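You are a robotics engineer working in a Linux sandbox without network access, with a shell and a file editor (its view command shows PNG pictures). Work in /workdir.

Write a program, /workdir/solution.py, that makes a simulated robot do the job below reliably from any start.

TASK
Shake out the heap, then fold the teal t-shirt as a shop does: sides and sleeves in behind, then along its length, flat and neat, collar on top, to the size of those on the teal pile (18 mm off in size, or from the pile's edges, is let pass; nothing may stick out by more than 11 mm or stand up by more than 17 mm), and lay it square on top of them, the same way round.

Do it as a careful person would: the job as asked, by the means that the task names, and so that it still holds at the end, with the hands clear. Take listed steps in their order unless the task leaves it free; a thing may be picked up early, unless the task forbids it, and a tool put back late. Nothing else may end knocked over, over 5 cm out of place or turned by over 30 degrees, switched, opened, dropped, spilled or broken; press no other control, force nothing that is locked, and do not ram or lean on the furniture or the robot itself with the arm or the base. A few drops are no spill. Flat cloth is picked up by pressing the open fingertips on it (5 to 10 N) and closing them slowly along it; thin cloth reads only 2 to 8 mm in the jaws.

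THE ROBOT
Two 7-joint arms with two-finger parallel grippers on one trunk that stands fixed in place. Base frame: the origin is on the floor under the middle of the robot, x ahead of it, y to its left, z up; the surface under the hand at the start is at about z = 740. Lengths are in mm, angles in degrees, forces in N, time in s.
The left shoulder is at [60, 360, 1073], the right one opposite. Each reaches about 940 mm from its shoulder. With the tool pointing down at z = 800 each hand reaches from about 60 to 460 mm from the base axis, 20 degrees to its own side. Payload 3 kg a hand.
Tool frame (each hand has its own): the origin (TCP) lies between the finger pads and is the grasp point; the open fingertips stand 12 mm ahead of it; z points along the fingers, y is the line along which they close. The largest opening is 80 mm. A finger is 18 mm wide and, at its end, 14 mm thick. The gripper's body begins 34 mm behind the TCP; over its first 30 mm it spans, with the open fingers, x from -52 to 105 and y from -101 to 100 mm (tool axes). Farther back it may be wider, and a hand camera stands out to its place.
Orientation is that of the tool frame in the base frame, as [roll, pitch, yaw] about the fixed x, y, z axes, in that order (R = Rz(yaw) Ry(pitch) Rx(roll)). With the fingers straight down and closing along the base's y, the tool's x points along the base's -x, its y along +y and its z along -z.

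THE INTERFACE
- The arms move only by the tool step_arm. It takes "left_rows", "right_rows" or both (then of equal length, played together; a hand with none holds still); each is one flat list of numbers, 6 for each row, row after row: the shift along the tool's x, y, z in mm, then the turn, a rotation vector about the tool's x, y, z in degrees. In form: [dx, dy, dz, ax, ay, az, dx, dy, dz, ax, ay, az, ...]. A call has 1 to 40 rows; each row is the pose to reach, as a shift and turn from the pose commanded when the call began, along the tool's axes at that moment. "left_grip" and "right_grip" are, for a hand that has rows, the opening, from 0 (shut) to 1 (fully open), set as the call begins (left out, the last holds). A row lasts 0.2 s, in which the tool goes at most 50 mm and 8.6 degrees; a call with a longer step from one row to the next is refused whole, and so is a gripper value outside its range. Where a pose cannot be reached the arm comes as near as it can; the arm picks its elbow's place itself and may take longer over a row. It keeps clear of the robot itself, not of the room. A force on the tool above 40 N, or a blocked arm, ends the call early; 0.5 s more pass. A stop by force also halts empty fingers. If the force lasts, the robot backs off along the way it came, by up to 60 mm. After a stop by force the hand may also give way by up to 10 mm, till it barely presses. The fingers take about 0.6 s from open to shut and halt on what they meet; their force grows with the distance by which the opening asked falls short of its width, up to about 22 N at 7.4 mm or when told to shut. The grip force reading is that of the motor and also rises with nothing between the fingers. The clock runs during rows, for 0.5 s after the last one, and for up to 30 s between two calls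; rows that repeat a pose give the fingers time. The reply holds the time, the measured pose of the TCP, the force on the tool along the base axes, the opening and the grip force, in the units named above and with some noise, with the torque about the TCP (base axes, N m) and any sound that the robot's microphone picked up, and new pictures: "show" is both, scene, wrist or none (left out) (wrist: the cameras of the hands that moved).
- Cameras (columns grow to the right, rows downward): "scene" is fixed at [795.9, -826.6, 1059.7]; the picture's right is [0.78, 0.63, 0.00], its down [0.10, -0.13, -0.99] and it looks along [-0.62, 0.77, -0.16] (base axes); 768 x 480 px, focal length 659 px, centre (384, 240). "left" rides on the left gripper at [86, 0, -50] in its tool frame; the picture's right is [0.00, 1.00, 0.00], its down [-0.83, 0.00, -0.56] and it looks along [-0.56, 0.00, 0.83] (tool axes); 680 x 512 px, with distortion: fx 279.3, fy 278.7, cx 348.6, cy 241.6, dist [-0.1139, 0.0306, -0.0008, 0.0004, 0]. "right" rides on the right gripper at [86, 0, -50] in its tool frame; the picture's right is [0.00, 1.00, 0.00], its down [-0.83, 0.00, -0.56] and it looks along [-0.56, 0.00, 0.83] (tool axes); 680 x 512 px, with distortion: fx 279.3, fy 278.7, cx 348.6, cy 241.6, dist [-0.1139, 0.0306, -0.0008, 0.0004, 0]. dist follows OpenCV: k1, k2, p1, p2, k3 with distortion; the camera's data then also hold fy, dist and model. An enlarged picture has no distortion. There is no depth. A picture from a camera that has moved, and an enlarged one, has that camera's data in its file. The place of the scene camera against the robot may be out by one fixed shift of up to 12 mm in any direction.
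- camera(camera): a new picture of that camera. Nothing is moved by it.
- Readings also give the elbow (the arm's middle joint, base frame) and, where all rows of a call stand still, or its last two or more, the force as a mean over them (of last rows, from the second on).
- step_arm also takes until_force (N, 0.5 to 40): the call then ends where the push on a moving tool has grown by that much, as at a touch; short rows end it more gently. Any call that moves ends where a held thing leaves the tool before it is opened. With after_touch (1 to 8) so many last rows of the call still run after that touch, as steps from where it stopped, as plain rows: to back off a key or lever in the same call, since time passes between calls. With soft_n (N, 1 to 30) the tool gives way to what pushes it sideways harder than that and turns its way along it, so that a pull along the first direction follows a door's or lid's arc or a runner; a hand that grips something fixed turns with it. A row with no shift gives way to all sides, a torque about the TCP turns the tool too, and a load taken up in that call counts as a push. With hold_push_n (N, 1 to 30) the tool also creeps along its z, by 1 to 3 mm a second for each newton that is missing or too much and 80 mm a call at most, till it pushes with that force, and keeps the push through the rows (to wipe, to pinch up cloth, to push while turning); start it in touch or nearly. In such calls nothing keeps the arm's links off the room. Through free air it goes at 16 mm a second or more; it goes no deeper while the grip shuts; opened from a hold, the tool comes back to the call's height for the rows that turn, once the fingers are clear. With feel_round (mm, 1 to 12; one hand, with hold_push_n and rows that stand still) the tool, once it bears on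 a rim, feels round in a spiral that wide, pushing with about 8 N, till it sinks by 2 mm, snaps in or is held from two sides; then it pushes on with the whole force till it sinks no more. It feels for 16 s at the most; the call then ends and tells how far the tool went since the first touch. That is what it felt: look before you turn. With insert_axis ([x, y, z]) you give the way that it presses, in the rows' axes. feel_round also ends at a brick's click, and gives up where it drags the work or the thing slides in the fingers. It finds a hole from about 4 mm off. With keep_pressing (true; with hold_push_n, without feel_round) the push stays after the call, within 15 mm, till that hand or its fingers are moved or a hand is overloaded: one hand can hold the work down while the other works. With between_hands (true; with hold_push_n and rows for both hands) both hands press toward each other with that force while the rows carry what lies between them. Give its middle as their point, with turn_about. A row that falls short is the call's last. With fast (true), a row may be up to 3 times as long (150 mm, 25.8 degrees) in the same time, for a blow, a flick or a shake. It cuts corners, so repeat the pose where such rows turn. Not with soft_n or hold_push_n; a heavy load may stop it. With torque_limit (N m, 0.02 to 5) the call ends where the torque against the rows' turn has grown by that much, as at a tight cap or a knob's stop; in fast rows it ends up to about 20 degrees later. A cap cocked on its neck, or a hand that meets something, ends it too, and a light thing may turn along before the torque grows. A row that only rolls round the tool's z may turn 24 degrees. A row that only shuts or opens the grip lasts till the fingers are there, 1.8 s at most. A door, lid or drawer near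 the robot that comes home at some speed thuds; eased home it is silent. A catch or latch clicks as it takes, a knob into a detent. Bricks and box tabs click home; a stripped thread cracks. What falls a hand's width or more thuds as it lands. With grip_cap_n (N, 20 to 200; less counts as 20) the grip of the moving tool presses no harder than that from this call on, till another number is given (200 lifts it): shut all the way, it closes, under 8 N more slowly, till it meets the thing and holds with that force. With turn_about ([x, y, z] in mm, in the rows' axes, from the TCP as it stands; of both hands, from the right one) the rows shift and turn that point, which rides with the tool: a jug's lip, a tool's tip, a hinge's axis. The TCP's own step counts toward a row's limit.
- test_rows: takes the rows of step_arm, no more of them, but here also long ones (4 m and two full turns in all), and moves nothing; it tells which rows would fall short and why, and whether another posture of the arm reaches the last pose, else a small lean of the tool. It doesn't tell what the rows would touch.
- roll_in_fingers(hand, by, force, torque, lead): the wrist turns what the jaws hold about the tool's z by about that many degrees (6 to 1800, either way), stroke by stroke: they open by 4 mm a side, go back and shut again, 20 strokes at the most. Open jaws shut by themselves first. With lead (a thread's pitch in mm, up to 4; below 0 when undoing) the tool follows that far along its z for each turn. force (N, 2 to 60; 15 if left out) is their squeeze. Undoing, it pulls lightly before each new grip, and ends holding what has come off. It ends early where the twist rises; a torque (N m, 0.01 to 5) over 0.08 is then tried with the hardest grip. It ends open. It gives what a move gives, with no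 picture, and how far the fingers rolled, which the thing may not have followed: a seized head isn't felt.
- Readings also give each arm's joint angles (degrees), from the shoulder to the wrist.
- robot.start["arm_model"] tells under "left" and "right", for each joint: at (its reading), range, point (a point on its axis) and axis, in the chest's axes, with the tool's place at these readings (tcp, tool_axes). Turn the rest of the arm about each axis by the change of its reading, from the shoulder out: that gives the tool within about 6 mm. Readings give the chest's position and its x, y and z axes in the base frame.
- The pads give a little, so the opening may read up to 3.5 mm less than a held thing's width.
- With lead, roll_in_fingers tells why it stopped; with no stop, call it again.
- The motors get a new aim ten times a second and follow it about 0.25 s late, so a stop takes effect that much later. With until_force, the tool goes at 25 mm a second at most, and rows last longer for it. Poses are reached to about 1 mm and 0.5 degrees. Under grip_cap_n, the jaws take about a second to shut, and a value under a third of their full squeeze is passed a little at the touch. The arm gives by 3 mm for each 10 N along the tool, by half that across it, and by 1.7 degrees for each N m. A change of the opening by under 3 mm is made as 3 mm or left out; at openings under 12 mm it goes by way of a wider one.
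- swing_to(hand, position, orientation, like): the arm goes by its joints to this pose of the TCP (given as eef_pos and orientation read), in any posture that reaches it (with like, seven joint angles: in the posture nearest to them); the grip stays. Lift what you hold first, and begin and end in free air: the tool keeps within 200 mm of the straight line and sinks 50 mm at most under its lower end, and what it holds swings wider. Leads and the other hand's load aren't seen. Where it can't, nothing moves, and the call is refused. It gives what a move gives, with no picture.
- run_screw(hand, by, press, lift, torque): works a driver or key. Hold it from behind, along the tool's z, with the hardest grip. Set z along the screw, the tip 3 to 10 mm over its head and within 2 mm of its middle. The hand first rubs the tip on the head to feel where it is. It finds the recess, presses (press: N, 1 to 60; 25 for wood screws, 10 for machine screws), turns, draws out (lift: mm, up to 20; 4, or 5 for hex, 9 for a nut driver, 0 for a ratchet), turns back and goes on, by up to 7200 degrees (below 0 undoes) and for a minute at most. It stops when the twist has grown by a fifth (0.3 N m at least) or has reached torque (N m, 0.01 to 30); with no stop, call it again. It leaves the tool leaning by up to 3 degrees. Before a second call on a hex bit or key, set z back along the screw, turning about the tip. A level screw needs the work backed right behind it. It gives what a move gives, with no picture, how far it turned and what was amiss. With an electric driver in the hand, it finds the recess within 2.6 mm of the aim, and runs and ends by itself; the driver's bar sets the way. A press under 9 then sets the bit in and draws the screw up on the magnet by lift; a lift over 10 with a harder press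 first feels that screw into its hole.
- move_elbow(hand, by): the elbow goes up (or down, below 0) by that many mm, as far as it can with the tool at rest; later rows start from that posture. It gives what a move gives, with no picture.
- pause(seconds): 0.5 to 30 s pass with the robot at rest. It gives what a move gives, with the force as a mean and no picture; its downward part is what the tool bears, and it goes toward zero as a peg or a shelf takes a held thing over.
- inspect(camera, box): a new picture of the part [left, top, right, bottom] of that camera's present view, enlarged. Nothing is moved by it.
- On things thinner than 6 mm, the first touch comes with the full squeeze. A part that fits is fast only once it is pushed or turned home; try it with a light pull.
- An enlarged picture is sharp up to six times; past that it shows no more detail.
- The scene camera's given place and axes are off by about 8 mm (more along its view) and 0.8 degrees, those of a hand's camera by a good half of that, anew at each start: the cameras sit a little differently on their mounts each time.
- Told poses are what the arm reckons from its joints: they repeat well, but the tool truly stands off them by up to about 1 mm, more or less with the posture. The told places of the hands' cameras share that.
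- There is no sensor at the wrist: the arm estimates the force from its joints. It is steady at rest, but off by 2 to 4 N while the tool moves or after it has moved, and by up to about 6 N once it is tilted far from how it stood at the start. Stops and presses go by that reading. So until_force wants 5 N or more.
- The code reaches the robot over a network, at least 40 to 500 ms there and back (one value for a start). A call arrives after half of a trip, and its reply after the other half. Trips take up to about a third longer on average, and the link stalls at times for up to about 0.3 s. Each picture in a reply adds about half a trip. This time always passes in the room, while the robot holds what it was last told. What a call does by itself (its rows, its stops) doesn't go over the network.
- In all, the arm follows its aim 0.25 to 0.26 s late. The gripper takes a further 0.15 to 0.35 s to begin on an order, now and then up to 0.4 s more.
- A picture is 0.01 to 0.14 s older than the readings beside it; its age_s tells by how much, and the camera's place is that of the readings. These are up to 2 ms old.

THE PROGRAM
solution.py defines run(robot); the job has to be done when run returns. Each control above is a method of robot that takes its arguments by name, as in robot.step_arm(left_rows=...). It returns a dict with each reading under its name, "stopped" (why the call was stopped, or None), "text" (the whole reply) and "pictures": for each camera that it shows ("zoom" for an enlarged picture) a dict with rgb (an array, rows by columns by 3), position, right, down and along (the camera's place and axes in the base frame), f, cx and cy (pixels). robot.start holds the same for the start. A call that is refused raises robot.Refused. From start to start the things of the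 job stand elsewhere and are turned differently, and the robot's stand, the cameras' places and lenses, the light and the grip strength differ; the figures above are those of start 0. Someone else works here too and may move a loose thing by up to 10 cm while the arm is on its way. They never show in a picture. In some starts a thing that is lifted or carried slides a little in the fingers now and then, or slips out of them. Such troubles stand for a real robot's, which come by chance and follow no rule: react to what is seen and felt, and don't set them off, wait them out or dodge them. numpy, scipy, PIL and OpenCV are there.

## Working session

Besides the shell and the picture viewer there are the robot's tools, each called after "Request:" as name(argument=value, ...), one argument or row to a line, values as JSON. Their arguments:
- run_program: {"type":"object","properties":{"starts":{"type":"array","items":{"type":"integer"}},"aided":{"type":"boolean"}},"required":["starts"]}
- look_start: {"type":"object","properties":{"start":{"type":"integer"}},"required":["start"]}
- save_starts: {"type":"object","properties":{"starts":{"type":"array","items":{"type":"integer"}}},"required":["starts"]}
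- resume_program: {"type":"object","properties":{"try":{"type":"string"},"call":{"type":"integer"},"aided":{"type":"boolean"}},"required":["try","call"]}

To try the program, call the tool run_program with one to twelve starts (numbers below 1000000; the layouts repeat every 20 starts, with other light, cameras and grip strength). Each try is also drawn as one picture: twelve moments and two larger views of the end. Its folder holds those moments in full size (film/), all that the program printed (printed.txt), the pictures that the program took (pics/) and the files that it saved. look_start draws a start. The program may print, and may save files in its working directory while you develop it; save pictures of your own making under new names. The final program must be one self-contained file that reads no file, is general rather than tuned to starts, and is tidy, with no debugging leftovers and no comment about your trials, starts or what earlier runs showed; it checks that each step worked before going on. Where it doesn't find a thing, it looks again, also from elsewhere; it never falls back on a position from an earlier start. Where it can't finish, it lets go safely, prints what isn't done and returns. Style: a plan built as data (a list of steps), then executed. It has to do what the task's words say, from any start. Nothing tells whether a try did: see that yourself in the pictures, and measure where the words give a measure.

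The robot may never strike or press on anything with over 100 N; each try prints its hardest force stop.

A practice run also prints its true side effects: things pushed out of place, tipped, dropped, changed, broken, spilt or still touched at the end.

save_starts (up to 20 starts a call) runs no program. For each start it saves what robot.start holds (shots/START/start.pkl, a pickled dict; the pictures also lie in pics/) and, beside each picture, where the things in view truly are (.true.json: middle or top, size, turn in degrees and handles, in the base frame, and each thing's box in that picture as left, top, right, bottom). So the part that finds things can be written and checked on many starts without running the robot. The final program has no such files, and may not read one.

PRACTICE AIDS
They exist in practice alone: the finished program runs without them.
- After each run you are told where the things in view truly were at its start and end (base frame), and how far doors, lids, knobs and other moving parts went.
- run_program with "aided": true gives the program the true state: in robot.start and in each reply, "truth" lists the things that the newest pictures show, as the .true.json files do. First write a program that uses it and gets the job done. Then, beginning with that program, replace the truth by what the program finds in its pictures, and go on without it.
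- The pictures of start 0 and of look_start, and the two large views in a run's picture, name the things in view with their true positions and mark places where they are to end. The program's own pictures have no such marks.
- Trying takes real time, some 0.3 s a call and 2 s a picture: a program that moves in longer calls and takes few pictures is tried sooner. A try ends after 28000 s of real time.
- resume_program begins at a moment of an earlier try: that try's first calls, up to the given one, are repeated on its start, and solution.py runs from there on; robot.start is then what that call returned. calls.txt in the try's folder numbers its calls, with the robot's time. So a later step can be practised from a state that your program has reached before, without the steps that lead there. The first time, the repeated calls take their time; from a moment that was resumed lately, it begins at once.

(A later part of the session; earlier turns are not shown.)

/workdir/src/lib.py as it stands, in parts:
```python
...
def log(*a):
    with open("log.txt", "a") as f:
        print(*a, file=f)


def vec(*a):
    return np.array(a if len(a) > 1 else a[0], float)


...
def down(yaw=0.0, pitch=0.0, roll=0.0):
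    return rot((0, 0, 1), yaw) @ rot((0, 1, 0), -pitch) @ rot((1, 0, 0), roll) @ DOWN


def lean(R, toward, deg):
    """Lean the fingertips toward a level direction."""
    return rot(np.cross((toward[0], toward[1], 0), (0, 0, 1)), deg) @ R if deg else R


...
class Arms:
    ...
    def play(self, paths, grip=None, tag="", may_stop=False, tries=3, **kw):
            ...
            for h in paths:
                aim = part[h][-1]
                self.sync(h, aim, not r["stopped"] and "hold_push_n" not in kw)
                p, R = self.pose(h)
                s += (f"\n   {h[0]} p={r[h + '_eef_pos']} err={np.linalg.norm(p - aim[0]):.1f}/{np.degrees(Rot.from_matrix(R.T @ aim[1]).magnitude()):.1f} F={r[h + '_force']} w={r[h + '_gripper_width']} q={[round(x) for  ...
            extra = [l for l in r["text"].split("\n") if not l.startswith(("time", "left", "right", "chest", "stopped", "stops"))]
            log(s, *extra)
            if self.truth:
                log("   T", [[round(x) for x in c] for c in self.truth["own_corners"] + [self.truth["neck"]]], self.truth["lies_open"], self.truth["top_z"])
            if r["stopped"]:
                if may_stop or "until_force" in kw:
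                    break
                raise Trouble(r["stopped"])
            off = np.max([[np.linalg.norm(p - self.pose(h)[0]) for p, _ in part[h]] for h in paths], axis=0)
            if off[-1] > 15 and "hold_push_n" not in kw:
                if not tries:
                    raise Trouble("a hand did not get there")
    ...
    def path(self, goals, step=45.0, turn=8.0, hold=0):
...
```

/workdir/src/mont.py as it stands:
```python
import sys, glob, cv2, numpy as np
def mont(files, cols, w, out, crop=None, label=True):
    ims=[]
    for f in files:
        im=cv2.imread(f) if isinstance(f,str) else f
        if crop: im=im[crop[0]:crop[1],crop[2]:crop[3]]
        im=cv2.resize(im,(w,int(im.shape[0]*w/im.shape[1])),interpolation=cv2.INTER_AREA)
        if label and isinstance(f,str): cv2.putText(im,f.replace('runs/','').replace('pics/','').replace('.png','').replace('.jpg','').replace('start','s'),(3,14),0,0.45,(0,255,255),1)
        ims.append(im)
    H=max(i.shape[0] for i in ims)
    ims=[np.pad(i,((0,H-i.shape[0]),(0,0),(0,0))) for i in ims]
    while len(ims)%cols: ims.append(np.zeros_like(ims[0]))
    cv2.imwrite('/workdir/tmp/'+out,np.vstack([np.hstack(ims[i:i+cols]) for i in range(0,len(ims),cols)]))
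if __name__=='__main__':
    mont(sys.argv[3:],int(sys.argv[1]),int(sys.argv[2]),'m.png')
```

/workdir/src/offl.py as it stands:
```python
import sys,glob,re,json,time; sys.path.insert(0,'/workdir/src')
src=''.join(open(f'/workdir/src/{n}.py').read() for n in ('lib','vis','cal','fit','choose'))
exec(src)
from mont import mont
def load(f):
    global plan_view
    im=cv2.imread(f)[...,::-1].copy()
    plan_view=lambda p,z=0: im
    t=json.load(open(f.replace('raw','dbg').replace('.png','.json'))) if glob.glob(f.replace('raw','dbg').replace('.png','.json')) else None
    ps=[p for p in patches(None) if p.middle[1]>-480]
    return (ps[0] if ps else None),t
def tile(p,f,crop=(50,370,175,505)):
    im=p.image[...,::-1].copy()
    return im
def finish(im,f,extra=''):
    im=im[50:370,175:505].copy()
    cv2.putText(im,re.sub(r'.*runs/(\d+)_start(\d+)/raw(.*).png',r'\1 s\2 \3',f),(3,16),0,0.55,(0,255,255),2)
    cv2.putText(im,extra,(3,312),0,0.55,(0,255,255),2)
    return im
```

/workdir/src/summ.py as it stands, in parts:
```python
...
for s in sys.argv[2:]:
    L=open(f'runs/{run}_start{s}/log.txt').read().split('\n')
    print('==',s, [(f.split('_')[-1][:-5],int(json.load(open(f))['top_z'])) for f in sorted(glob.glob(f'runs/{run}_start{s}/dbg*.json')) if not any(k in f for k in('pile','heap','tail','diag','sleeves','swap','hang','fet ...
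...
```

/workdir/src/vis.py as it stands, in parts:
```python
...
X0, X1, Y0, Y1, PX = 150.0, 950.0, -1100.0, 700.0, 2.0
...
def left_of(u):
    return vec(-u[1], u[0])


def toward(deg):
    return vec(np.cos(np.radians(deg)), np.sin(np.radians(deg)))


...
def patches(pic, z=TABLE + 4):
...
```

View /workdir/tmp/m.png

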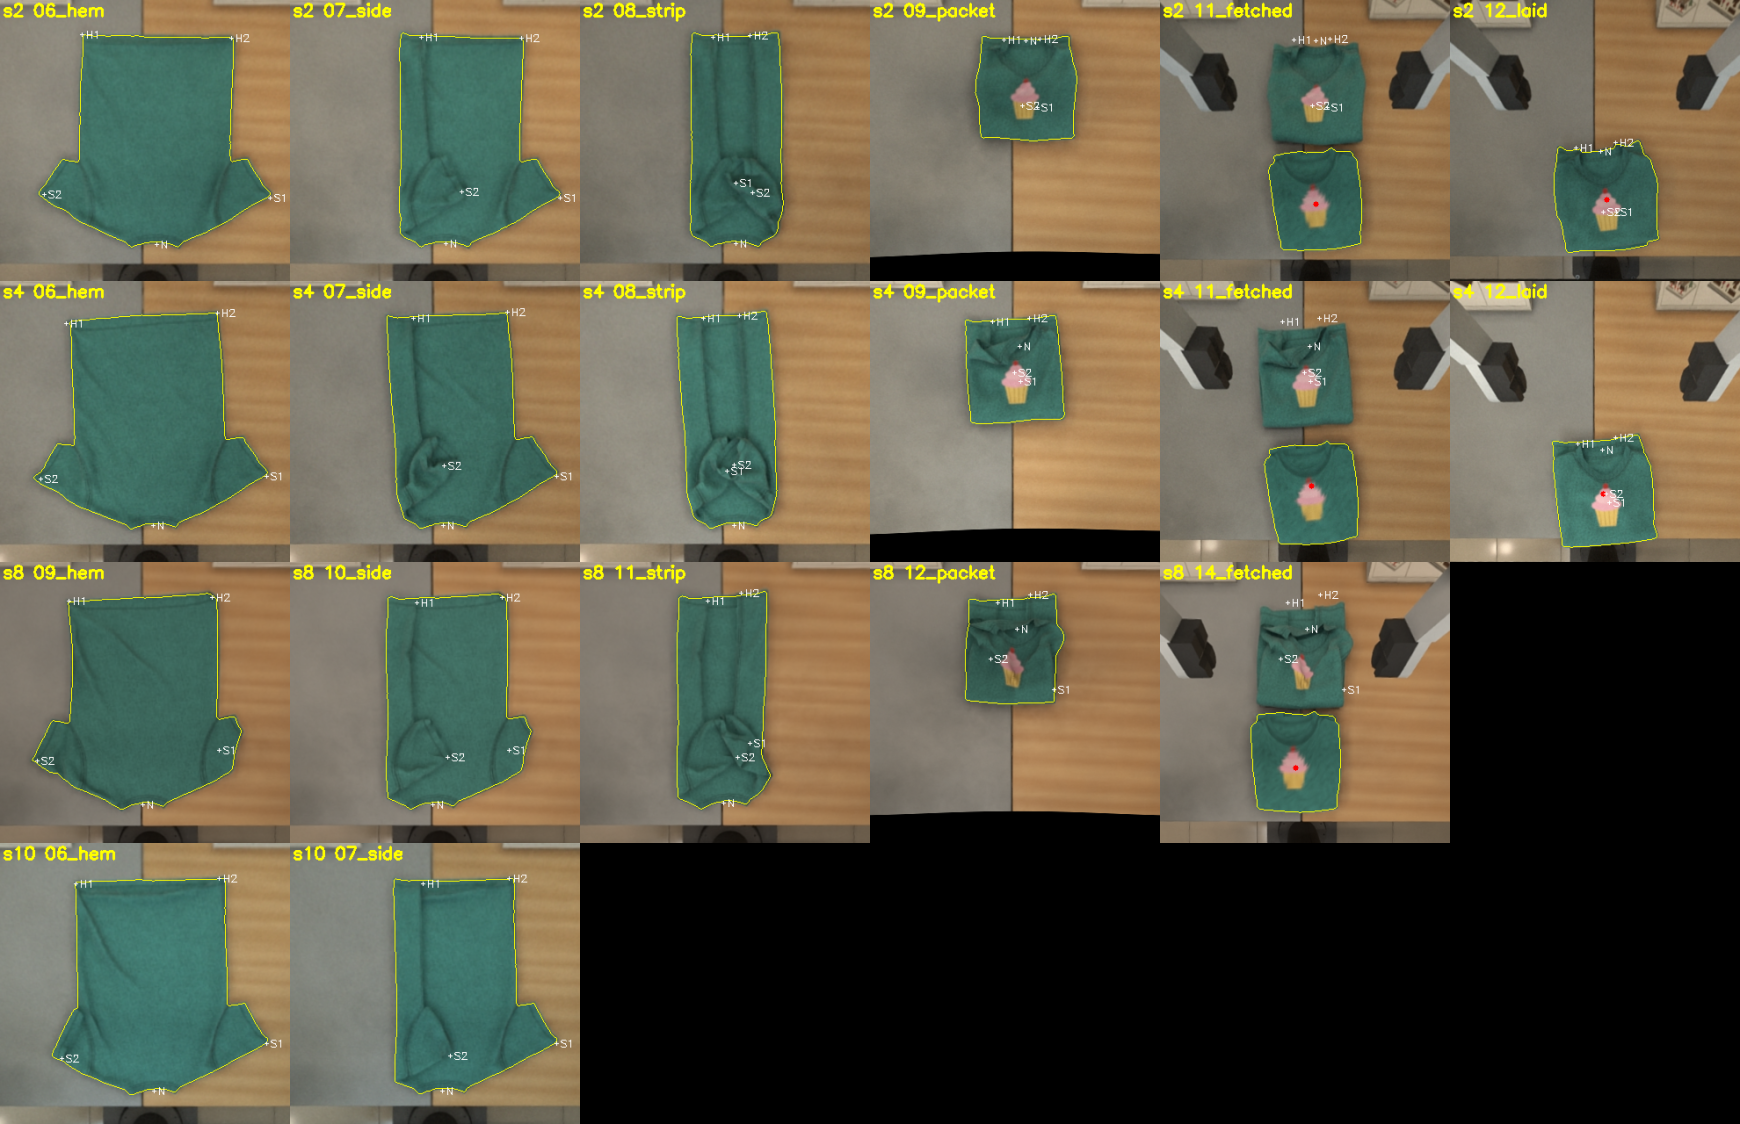

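```bash
cd /workdir && cat > src/final.py <<'E'
"""Outline of the laid shirt in the frame of the true upper box."""
import sys; sys.path.insert(0,'/workdir/src')
from offl import *
import offl
run=sys.argv[1]; tiles=[]
for s in sys.argv[2:]:
    L=open(f'runs/{run}_start{s}/log.txt').read()
    fs=glob.glob(f'runs/{run}_start{s}/raw*laid.png')
    if not fs: continue
    m=re.search(r'PILE fetched \[(.*?)\] (\S+) .*?\[\(\[(.*?)\], (\S+),',L)
    seen=np.array(m[1].split(),float); c=np.array(eval(m[3]))[:2]; deg=float(m[4]); u=toward(deg); v=left_of(u)
    im=cv2.imread(fs[0])[...,::-1].copy(); offl.plan_view=lambda p,z=0: im
    p=min(offl.patches(None),key=lambda p:np.linalg.norm(p.middle-c))
    t=json.load(open(fs[0].replace('raw','dbg').replace('.png','.json')))
    st=lambda q:[int(round(x)) for x in ((np.array(q)[:2]-c)@u,(np.array(q)[:2]-c)@v)]
    S,T=(p.points-c)@u,(p.points-c)@v
    print(s,'pile',c,deg,'seen',(seen-c).round(1),round(float(m[2])-deg,1),'| s',S.min().round(),S.max().round(),'t',T.min().round(),T.max().round(),'top',t['top_z'],'mid',st(t['centre']),t['centre'][2],'N',st(t['neck']),'own',[st(q) for q in t['own_corners']],'corners',[st(q)+[int(q[2])] for q in t['corners']])
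    k=np.arange(150,-150,-1.); g=c+k[:,None,None]*u+k[None,:,None]*v
    rc=((vec(X1,Y1)-g)/PX).astype('f4'); o=cv2.remap(im[...,::-1],rc[...,1],rc[...,0],cv2.INTER_CUBIC)
    cv2.rectangle(o,(150-107,150-122),(150+107,150+122),(0,255,255),1); cv2.putText(o,f"s{s} {t['top_z']:.0f}",(3,16),0,0.55,(0,0,255),2); tiles.append(o)
mont(tiles,min(6,len(tiles)),300,'m.png')
E
python3 src/final.py 014 1 2 3 4 5
```

```text
1 pile [ 455. -259.] 4.0 seen [ 1.1 -0.7] 0.6 | s -111.0 126.0 t -116.0 120.0 top 816.0 mid [-2, -1] 792.0 N [118, -1] own [[120, 79], [119, -59], [24, 10], [19, -39]] corners [[-107, 103, 792], [-106, -105, 798], [118, -107, 785], [114, 121, 781]]
2 pile [395.  -6.] 6.0 seen [ 0.8 -0.1] 0.1 | s -117.0 132.0 t -119.0 118.0 top 813.0 mid [-4, -1] 792.0 N [111, 2] own [[127, 56], [127, -33], [-29, -20], [-26, 11]] corners [[-109, 102, 798], [-101, -111, 795], [134, -96, 772], [134, 103, 774]]
3 pile [ 491. -260.] 16.0 seen [ 1.9 -2.4] 0.5 | s -117.0 125.0 t -122.0 116.0 top 819.0 mid [-7, -5] 793.0 N [116, 0] own [[111, 94], [107, -85], [-5, -16], [16, -40]] corners [[-112, 100, 800], [-109, -109, 800], [104, -116, 766], [110, 122, 778]]
4 pile [366.   4.] 7.0 seen [ 0.6 -1.4] 0.0 | s -118.0 133.0 t -118.0 107.0 top 815.0 mid [-9, -5] 792.0 N [99, -13] own [[120, 42], [123, -45], [-21, -14], [-2, -7]] corners [[-108, 107, 796], [-109, -111, 806], [130, -105, 779], [136, 101, 789]]
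5 pile [ 480. -258.] 11.0 seen [ 0.3 -0.5] 0.2 | s -129.0 119.0 t -118.0 116.0 top 817.0 mid [-18, -4] 793.0 N [104, 1] own [[101, 93], [102, -71], [30, -16], [-21, -12]] corners [[-124, 106, 805], [-120, -107, 802], [99, -113, 778], [95, 124, 763]]
```

View /workdir/tmp/m.png

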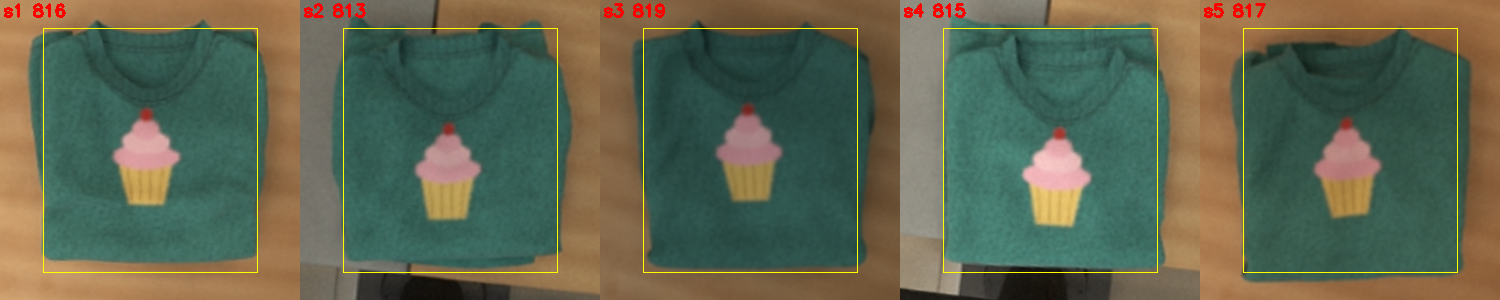

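```bash
cd /workdir && python3 - <<'E'
import sys,glob,re,cv2,numpy as np; sys.path.insert(0,'src')
from mont import mont
ims=[]
for s in (1,2,3,4):
    calls=open(f'runs/014_start{s}/calls.txt').read()
    L=sorted(glob.glob(f'runs/014_start{s}/pics/*_left.png')); R=sorted(glob.glob(f'runs/014_start{s}/pics/*_right.png'))
    both=[f for f in L if f.replace('left','right') in R and int(f.split('/')[-1][:3])>10]
    f1,f2=both[0],both[1]
    n=int(f2.split('/')[-1][:3]); strip=[f for f in R if int(f.split('/')[-1][:3])>n][0]
    n1=int(f1.split('/')[-1][:3]); side=[f for f in R if int(f.split('/')[-1][:3])>n1][0]
    a=cv2.imread(f1.replace('left','right')); b=cv2.imread(f2)
    c=[cv2.resize(cv2.imread(f)[70:250,230:470],(680,512),interpolation=cv2.INTER_CUBIC) for f in (side,strip)]
    ims+=[a,c[0],b,c[1]]
mont(ims,4,420,'m.png')
E
```

```text
(no output)
```

View /workdir/tmp/m.png

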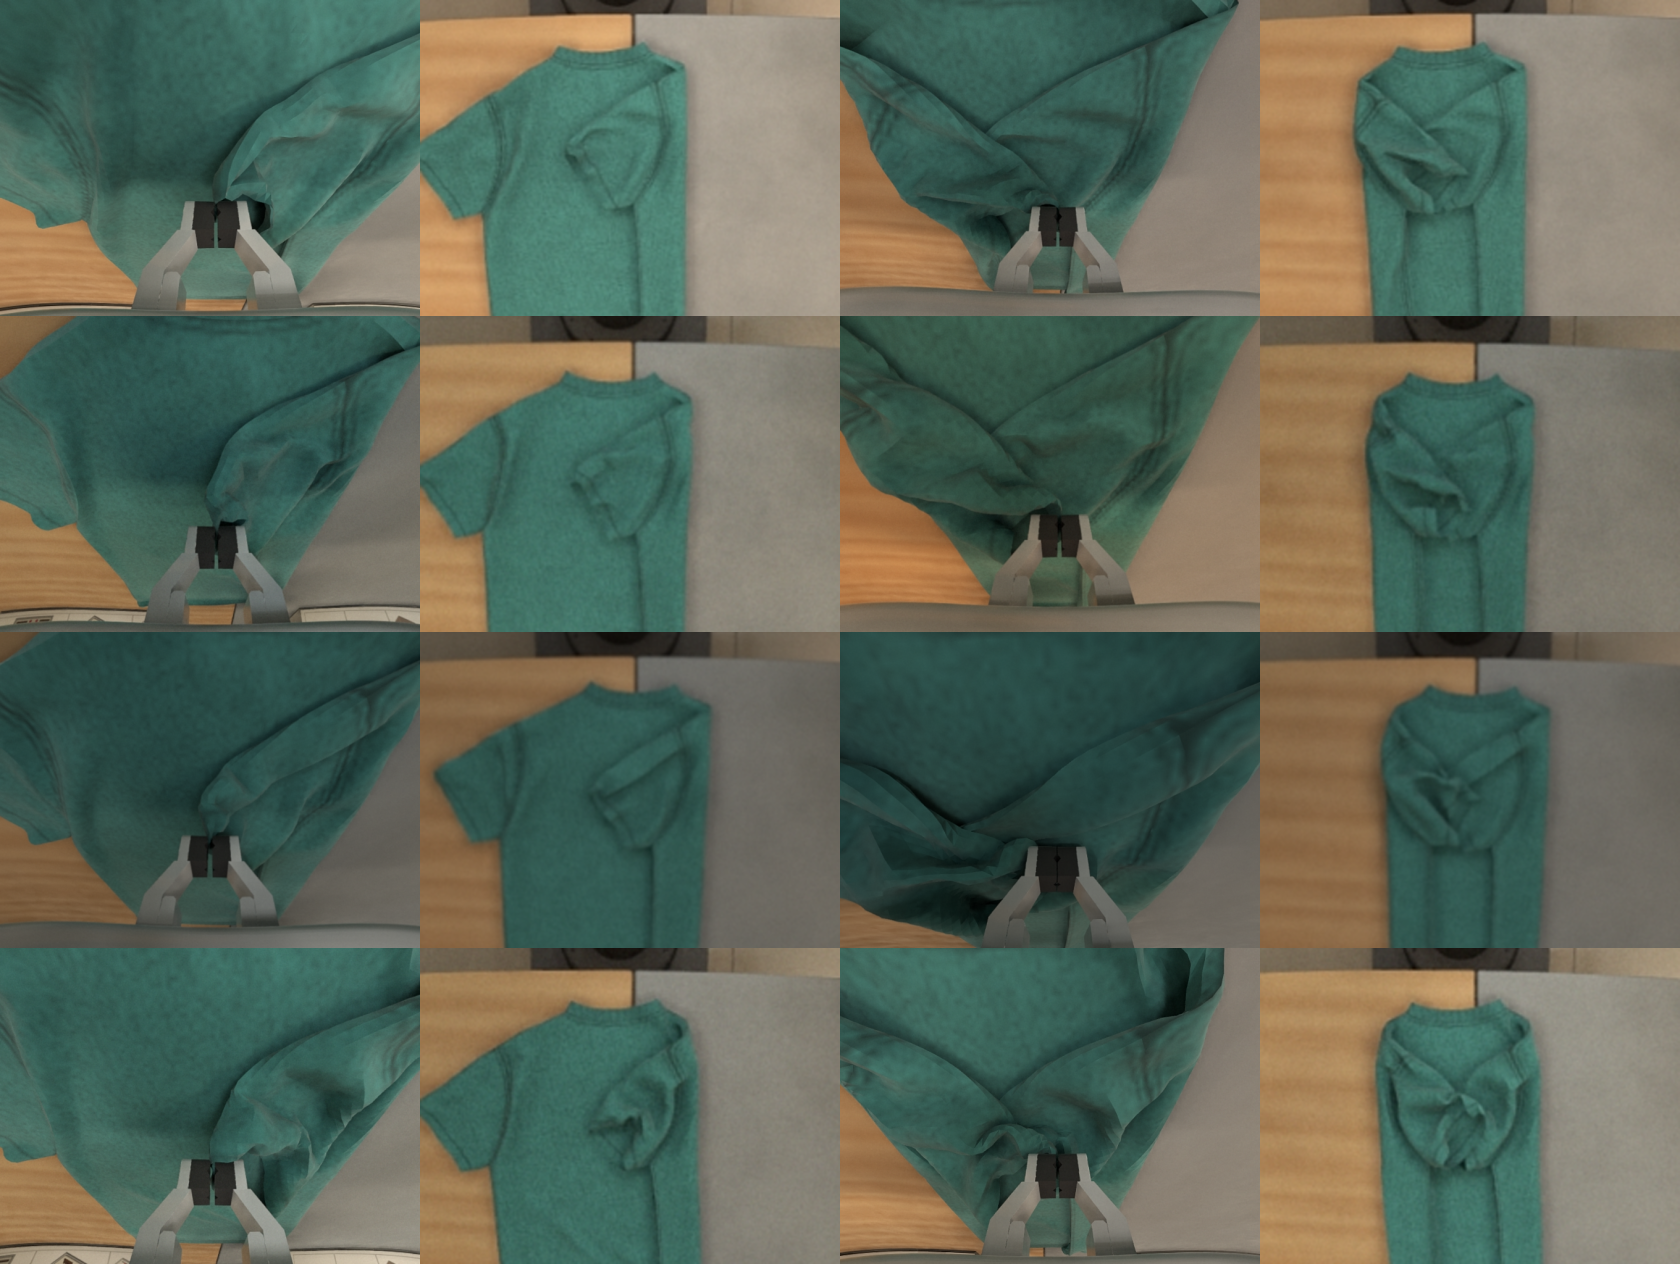

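```bash
cd /workdir && cat > tmp/t_gap.py <<'E'
import sys; sys.path.insert(0,'/workdir/src')
import numpy as np, kin
exec(open('/workdir/src/lib.py').read())
def near_pt(p,a,q,b):
    t=np.linalg.lstsq(np.column_stack([a,-b]),q-p,rcond=None)[0]; return p+t[0]*a
def balls(h,q,sg=1):
    P,T,pts,ax=kin.fk(h,q,True); b=[]
    sh=near_pt(pts[1],ax[1],pts[0],ax[0]); el=near_pt(pts[3],ax[3],pts[2],ax[2]); wr=near_pt(pts[5],ax[5],pts[4],ax[4])
    u3=ax[2]*np.sign(ax[2]@(el-sh)); u5=ax[4]*np.sign(ax[4]@(wr-el)); j7=P-T[:,2]*210; a6=ax[5]*sg
    for a,c,r in((sh+u3*96,sh+u3*260,60),(el-ax[3]*60,el+ax[3]*60,60),(wr-u5*330,wr-u5*210,58),(wr-u5*200+a6*70,wr+a6*80,42),(wr-a6*20,wr+a6*70,52),(wr,j7,50),(j7-T[:,2]*20,j7+T[:,2]*90,48)):
        b+=[(*(a+(c-a)*t),r) for t in np.linspace(0,1,8)]
    b+=[(*(P+T@[0,y,-65]),35) for y in(-70,-35,0,35,70)]+[(*(P+T@[90,0,-55]),22),(*P,15)]
    return np.array(b)
def gap(ql,qr,sg=1,who=False):
    a,b=balls('left',ql,sg),balls('right',qr,sg)
    d=(np.linalg.norm(a[:,None,:3]-b[None,:,:3],axis=2)-a[:,None,3]-b[None,:,3]); i,j=np.unravel_index(d.argmin(),d.shape)
    return (round(d.min()),int(i//8),int(j//8)) if who else round(d.min())
if __name__=='__main__':
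  for sg in (1,-1):
    print('blocked',[gap(*x,sg,True) for x in (([34,48,25,91,-26,46,70],[-10,65,41,76,-46,56,40]),([44,40,13,99,-13,43,63],[20,53,-2,81,3,46,17]),([-29,80,75,75,-76,78,38],[31,59,38,71,-36,62,77]),([78,39,-20,106,-4,29,66],[16,58,5,73,-6,49,23]),([78,34,-21,111,-5,29,65],[12,58,12,71,-12,52,26]))])
    print('ok',[gap(*x,sg,True) for x in (([37,57,23,85,-28,44,71],[14,57,6,78,-8,46,22]),([48,53,12,87,-14,41,65],[19,55,-2,82,3,43,15]),([64,51,-6,89,8,40,54],[19,60,0,73,0,47,19]),([43,54,19,88,-23,42,73],[11,57,7,79,-8,44,20]))])
E
python3 tmp/t_gap.py
```

```text
blocked [(-11, 6, 3), (9, 6, 2), (36, 2, 6), (19, 6, 1), (12, 6, 1)]
ok [(20, 3, 3), (37, 3, 3), (41, 2, 1), (48, 3, 3)]
blocked [(32, 6, 2), (9, 6, 2), (-22, 3, 6), (19, 6, 1), (12, 6, 1)]
ok [(49, 6, 2), (53, 6, 2), (33, 3, 1), (67, 6, 2)]
```

```bash
cd /workdir && cat > tmp/t_gap2.py <<'E'
import sys; sys.path.insert(0,'/workdir/tmp')
from t_gap import *
for xn,xf,yh in((422,761,-125),(445,765,-150),(400,745,-160)):
  for pitch,slant,hf in ((0,0,.85),(16,0,.85),(0,20,.85),(0,28,.85),(10,22,.85),(0,20,.6),(0,0,.5)):
    out=[]
    ql=np.array([48,53,12,87,-14,41,65.]); qr=np.array([19,55,-2,82,3,43,15.])
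    for d in range(0,166,15):
        a=np.radians(d); k=np.interp(d,(0,30,95,150),(0,1,1,0))
        R=lean(lean(down(0),(1,0),pitch*k),(0,-1),slant*k)
        ql=kin.ik('left',(xn,-85-150*np.cos(a),757+hf*150*np.sin(a)),R,ql)[0]
        qr=kin.ik('right',(xf,yh+58-58*np.cos(a),757+0.85*58*np.sin(a)),down(0,0),qr)[0]
        out.append(gap(ql,qr,-1))
    print(xn,xf,pitch,slant,hf,out,ql.round())
E
python3 tmp/t_gap2.py
```

```text
422 761 0 0 0.85 [43, 32, 21, 3, -5, -1, 15, 38, 61, 83, 101, 115] [ 28.  21.  10. 142. -11.  18.  48.]
422 761 16 0 0.85 [43, 52, 28, 6, -8, -6, 11, 40, 72, 92, 101, 115] [ 34.  21.   5. 142.  -6.  17.  44.]
422 761 0 20 0.85 [43, 40, 42, 38, 44, 59, 79, 91, 98, 102, 101, 115] [ 18.  22.  18. 141. -22.  19.  55.]
422 761 0 28 0.85 [43, 44, 63, 62, 69, 83, 101, 109, 112, 109, 101, 115] [ 13.  23.  22. 141. -26.  20.  59.]
422 761 10 22 0.85 [43, 55, 59, 51, 55, 71, 95, 111, 111, 109, 101, 115] [ 16.  23.  20. 141. -24.  19.  57.]
422 761 0 20 0.6 [43, 47, 54, 53, 59, 73, 92, 102, 106, 108, 106, 119] [ 21.  24.  15. 141. -20.  17.  54.]
422 761 0 0 0.5 [43, 39, 38, 31, 26, 29, 39, 56, 74, 93, 109, 120] [ 28.  24.  10. 141. -14.  16.  50.]
445 765 0 0 0.85 [46, 26, 8, -7, -11, -2, 17, 41, 66, 88, 108, 123] [ 27.  23.  10. 138. -11.  19.  46.]
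445 765 16 0 0.85 [46, 49, 37, 18, 7, 12, 30, 58, 84, 96, 108, 123] [ 31.  23.   6. 138.  -7.  19.  43.]
445 765 0 20 0.85 [46, 30, 38, 36, 45, 62, 84, 97, 104, 108, 108, 123] [ 18.  24.  17. 138. -20.  20.  52.]
445 765 0 28 0.85 [46, 36, 62, 63, 71, 88, 100, 110, 119, 116, 108, 123] [ 13.  25.  21. 138. -24.  21.  56.]
445 765 10 22 0.85 [46, 45, 70, 67, 72, 87, 106, 114, 116, 115, 108, 123] [ 16.  24.  19. 138. -22.  21.  54.]
445 765 0 20 0.6 [46, 37, 50, 51, 60, 76, 98, 109, 113, 115, 114, 127] [ 20.  25.  15. 138. -19.  19.  52.]
445 765 0 0 0.5 [46, 37, 27, 20, 18, 24, 38, 58, 79, 99, 116, 128] [ 26.  25.  10. 138. -14.  18.  48.]
400 745 0 0 0.85 [72, 56, 39, 26, 22, 28, 45, 67, 90, 112, 131, 147] [ 30.  20.  10. 145. -12.  16.  50.]
400 745 16 0 0.85 [72, 74, 52, 31, 18, 21, 37, 62, 92, 122, 131, 147] [ 37.  19.   4. 145.  -5.  16.  45.]
400 745 0 20 0.85 [72, 61, 68, 66, 73, 88, 108, 120, 127, 130, 131, 147] [ 18.  21.  19. 144. -23.  17.  58.]
400 745 0 28 0.85 [72, 66, 90, 90, 97, 112, 126, 137, 141, 138, 131, 147] [ 12.  22.  24. 144. -29.  18.  62.]
400 745 10 22 0.85 [72, 77, 83, 75, 78, 92, 116, 130, 138, 138, 131, 147] [ 16.  21.  21. 144. -25.  18.  60.]
400 745 0 20 0.6 [72, 67, 79, 80, 87, 102, 122, 132, 136, 138, 137, 150] [ 22.  22.  15. 144. -22.  16.  57.]
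400 745 0 0 0.5 [72, 66, 57, 51, 50, 56, 68, 85, 105, 124, 140, 152] [ 29.  22.   9. 144. -14.  14.  52.]
```

```bash
cd /workdir && for s in 1 3 5; do echo S$s; sed -n '/^STRIP/,$p' runs/014_start$s/log.txt | sed 's/wall=[0-9]* //; s/stop=None//; s/ q=.*//; s/err=[^ ]* //;s/t=[0-9.]*//; s/F=\[[^]]*\] //' | grep -A3 -E "^#[0-9]+ (shut|fold|carry|lay|release) " | grep -v '^--' | paste - - - - | cut -c1-240; grep inset runs/014_start$s/log.txt; python3 -c "
import json,glob
for n in ('strip','packet','laid','smoothed'):
  for f in glob.glob('runs/014_start$s/dbg*'+n+'.json'):
    t=json.load(open(f)); print(n,t['corners'],t['own_corners'][:2],t['neck'],t['top_z'])" | sed 's/\.0//g'; done; grep -A3 "fold" runs/014_start10/log.txt | tail -4 | cut -c1-150
```

```text
S1
#83 shut  	   l p=[750.3, 72.4, 757.0] w=2.4	   r p=[750.8, -87.6, 756.7] w=3.1	   T [[767, 44, 754], [762, -59, 758], [452, -14, 773], [417, -55, 747], [302, -15, 742]] 0.56 785.0
#84 fold  	   l p=[293.8, 65.9, 773.3] w=2.4	   r p=[299.3, -95.2, 771.8] w=3.1	   T [[280, 34, 771], [298, -68, 775], [434, -13, 767], [416, -56, 747], [302, -15, 742]] 0.28 782.0
#85 release  	   l p=[293.4, 65.5, 843.2] w=60.2	   r p=[299.8, -95.2, 842.2] w=59.9	   T [[276, 36, 742], [276, -59, 742], [438, -13, 766], [418, -55, 747], [307, -14, 742]] 0.3 774.0
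#99 shut  	   l p=[495.6, 72.5, 765.2] w=5.2	   r p=[495.9, -96.6, 764.5] w=7.0	   T [[273, 37, 742], [274, -62, 742], [435, -14, 766], [412, -56, 747], [302, -15, 742]] 0.29 773.0
#101 carry  	   l p=[616.4, -162.1, 1056.1] w=5.3	   r p=[629.8, -330.3, 1056.3] w=6.7	   T [[600, -171, 807], [622, -307, 812], [604, -243, 941], [641, -283, 926], [646, -248, 820]] 0.08 1057.0
#102 lay  	   l p=[351.0, -184.1, 810.6] w=5.5	   r p=[364.2, -351.3, 809.3] w=6.8	   T [[568, -172, 793], [578, -310, 792], [478, -247, 787], [474, -298, 800], [572, -252, 788]] 0.29 814.0
#103 release  	   l p=[350.8, -183.3, 878.7] w=64.3	   r p=[364.6, -351.3, 878.6] w=63.5	   T [[569, -172, 790], [578, -310, 791], [478, -247, 786], [477, -297, 801], [573, -252, 788]] 0.3 816.0
inset 26.1099588419097
strip [[308, 84, 751], [321, -110, 750], [778, -109, 752], [772, 95, 753]] [[766, 34, 757], [764, -47, 756]] [293, -15, 742] 785
packet [[270, 85, 752], [275, -116, 754], [522, -116, 749], [516, 95, 759]] [[276, 36, 742], [276, -59, 742]] [307, -14, 742] 774
laid [[341, -164, 792], [357, -371, 798], [580, -358, 785], [560, -130, 781]] [[569, -172, 790], [578, -310, 791]] [573, -252, 788] 816
S3
#70 shut  	   l p=[756.5, 90.8, 756.9] w=1.8	   r p=[743.6, -67.9, 758.4] w=3.1	   T [[768, 51, 752], [756, -40, 754], [429, 2, 755], [417, -28, 755], [300, 21, 742]] 0.55 779.0
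#71 fold  	   l p=[293.7, 96.0, 788.6] w=1.8	   r p=[304.5, -64.0, 788.5] w=3.1	   T [[297, 51, 780], [317, -38, 789], [426, 3, 756], [415, -30, 752], [300, 21, 742]] 0.27 791.0
#72 release  	   l p=[293.9, 96.2, 858.3] w=59.5	   r p=[304.8, -63.5, 858.8] w=60.1	   T [[278, 65, 742], [278, -34, 743], [427, 3, 754], [415, -29, 752], [300, 21, 742]] 0.29 777.0
#87 shut  	   l p=[494.5, 98.0, 761.1] w=5.6	   r p=[491.1, -68.3, 764.5] w=6.2	   T [[278, 70, 742], [277, -39, 743], [422, 1, 753], [411, -30, 752], [297, 20, 742]] 0.27 775.0
#89 carry  	   l p=[623.7, -130.9, 1052.1] w=5.6	   r p=[674.4, -295.5, 1052.7] w=6.2	   T [[619, -132, 811], [673, -287, 817], [645, -225, 940], [669, -247, 923], [671, -208, 821]] 0.09 1059.0
#90 lay  	   l p=[623.9, -134.9, 1022.9] w=5.5	   r p=[670.8, -296.4, 1012.4] w=6.1	   T [[610, -124, 780], [664, -286, 777], [640, -226, 902], [664, -242, 882], [660, -201, 786]] 0.09 1026.0
#91 lay SHORT  	   l p=[377.9, -209.1, 821.0] w=5.5	   r p=[425.4, -369.9, 822.3] w=6.1	   T [[572, -138, 791], [617, -312, 794], [490, -277, 792], [516, -294, 800], [602, -228, 788]] 0.28 829.0
#92 release  	   l p=[378.5, -209.4, 890.6] w=64.4	   r p=[425.4, -370.3, 891.6] w=64.0	   T [[572, -139, 790], [617, -312, 794], [491, -277, 792], [517, -294, 800], [602, -228, 788]] 0.3 819.0
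inset 28.73820236169051
strip [[309, 118, 754], [304, -72, 745], [771, -95, 748], [777, 115, 748]] [[767, 43, 756], [764, -36, 758]] [292, 18, 742] 779
packet [[271, 109, 742], [274, -87, 748], [513, -94, 752], [518, 120, 760]] [[278, 65, 742], [278, -34, 742]] [300, 21, 742] 777
laid [[356, -195, 800], [416, -395, 800], [623, -343, 766], [563, -112, 778]] [[572, -139, 790], [617, -312, 794]] [602, -228, 788] 819
smoothed [[353, -195, 792], [412, -396, 791], [623, -343, 766], [562, -110, 777]] [[573, -137, 790], [618, -313, 794]] [602, -229, 788] 814
S5
#112 shut  	   l p=[744.6, 115.2, 756.1] w=2.9	   r p=[752.0, -47.1, 756.8] w=4.1	   T [[758, 102, 752], [758, -17, 767], [374, -14, 757], [432, -6, 747], [299, -6, 742]] 0.57 783.0
#113 fold  	   l p=[292.9, 75.2, 804.7] w=2.6	   r p=[313.8, -86.6, 802.3] w=3.8	   T [[305, 49, 809], [319, -55, 811], [373, -15, 752], [432, -6, 747], [299, -6, 742]] 0.28 811.0
#114 release  	   l p=[293.7, 74.6, 874.4] w=59.8	   r p=[315.0, -87.2, 872.6] w=59.8	   T [[275, 60, 748], [289, -52, 745], [374, -15, 753], [432, -6, 747], [299, -6, 742]] 0.29 790.0
#130 shut  	   l p=[479.3, 92.1, 760.8] w=7.9	   r p=[489.9, -73.2, 761.1] w=7.2	   T [[275, 62, 751], [286, -54, 747], [368, -18, 753], [426, -9, 747], [296, -8, 742]] 0.27 781.0
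#132 carry  	   l p=[625.6, -144.0, 1037.8] w=7.4	   r p=[656.9, -308.6, 1037.2] w=7.0	   T [[611, -146, 809], [653, -295, 810], [654, -248, 883], [651, -235, 945], [658, -226, 814]] 0.09 1052.0
#133 lay  	   l p=[383.6, -192.6, 833.6] w=7.4	   r p=[415.9, -357.3, 833.8] w=7.0	   T [[561, -147, 786], [594, -308, 792], [512, -268, 806], [462, -274, 797], [582, -236, 789]] 0.26 848.0
#134 release  	   l p=[384.6, -192.7, 843.7] w=63.8	   r p=[415.6, -356.7, 868.4] w=64.1	   T [[561, -148, 786], [594, -308, 792], [512, -268, 806], [462, -274, 797], [582, -237, 789]] 0.31 817.0
#135 release SHORT  	   l p=[382.1, -192.4, 903.7] w=63.8	   r p=[415.7, -356.8, 904.3] w=64.1	   T [[561, -148, 786], [594, -308, 792], [512, -268, 806], [462, -274, 797], [582, -237, 789]] 0.31 817.0
inset 38.70565299976214
strip [[312, 97, 754], [328, -105, 751], [784, -67, 746], [769, 145, 750]] [[767, 85, 757], [767, -6, 751]] [294, -3, 743] 783
packet [[277, 94, 751], [288, -99, 750], [527, -97, 757], [506, 120, 760]] [[275, 60, 748], [289, -52, 745]] [299, -6, 742] 790
laid [[338, -178, 805], [383, -386, 802], [599, -350, 778], [550, -118, 763]] [[561, -148, 786], [594, -308, 792]] [582, -237, 789] 817
#73 fold t=201.2 wall=1784 stop=None
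   l p=[409.2, 26.9, 799.3] err=1.9/0.3 F=[1.1, -1.2, 2.2] w=0.4 q=[26, 21, 15, 140, -16, 20, 56]
   r p=[753.9, -46.4, 775.1] err=2.3/0.2 F=[1.1, -0.8, 0.5] w=2.3 q=[20, 62, 7, 65, -8, 53, 27]
   T [[762, 42, 752], [766, -45, 771], [399, 14, 774], [368, -14, 752], [289, 5, 742]] 0.54 793.0
```

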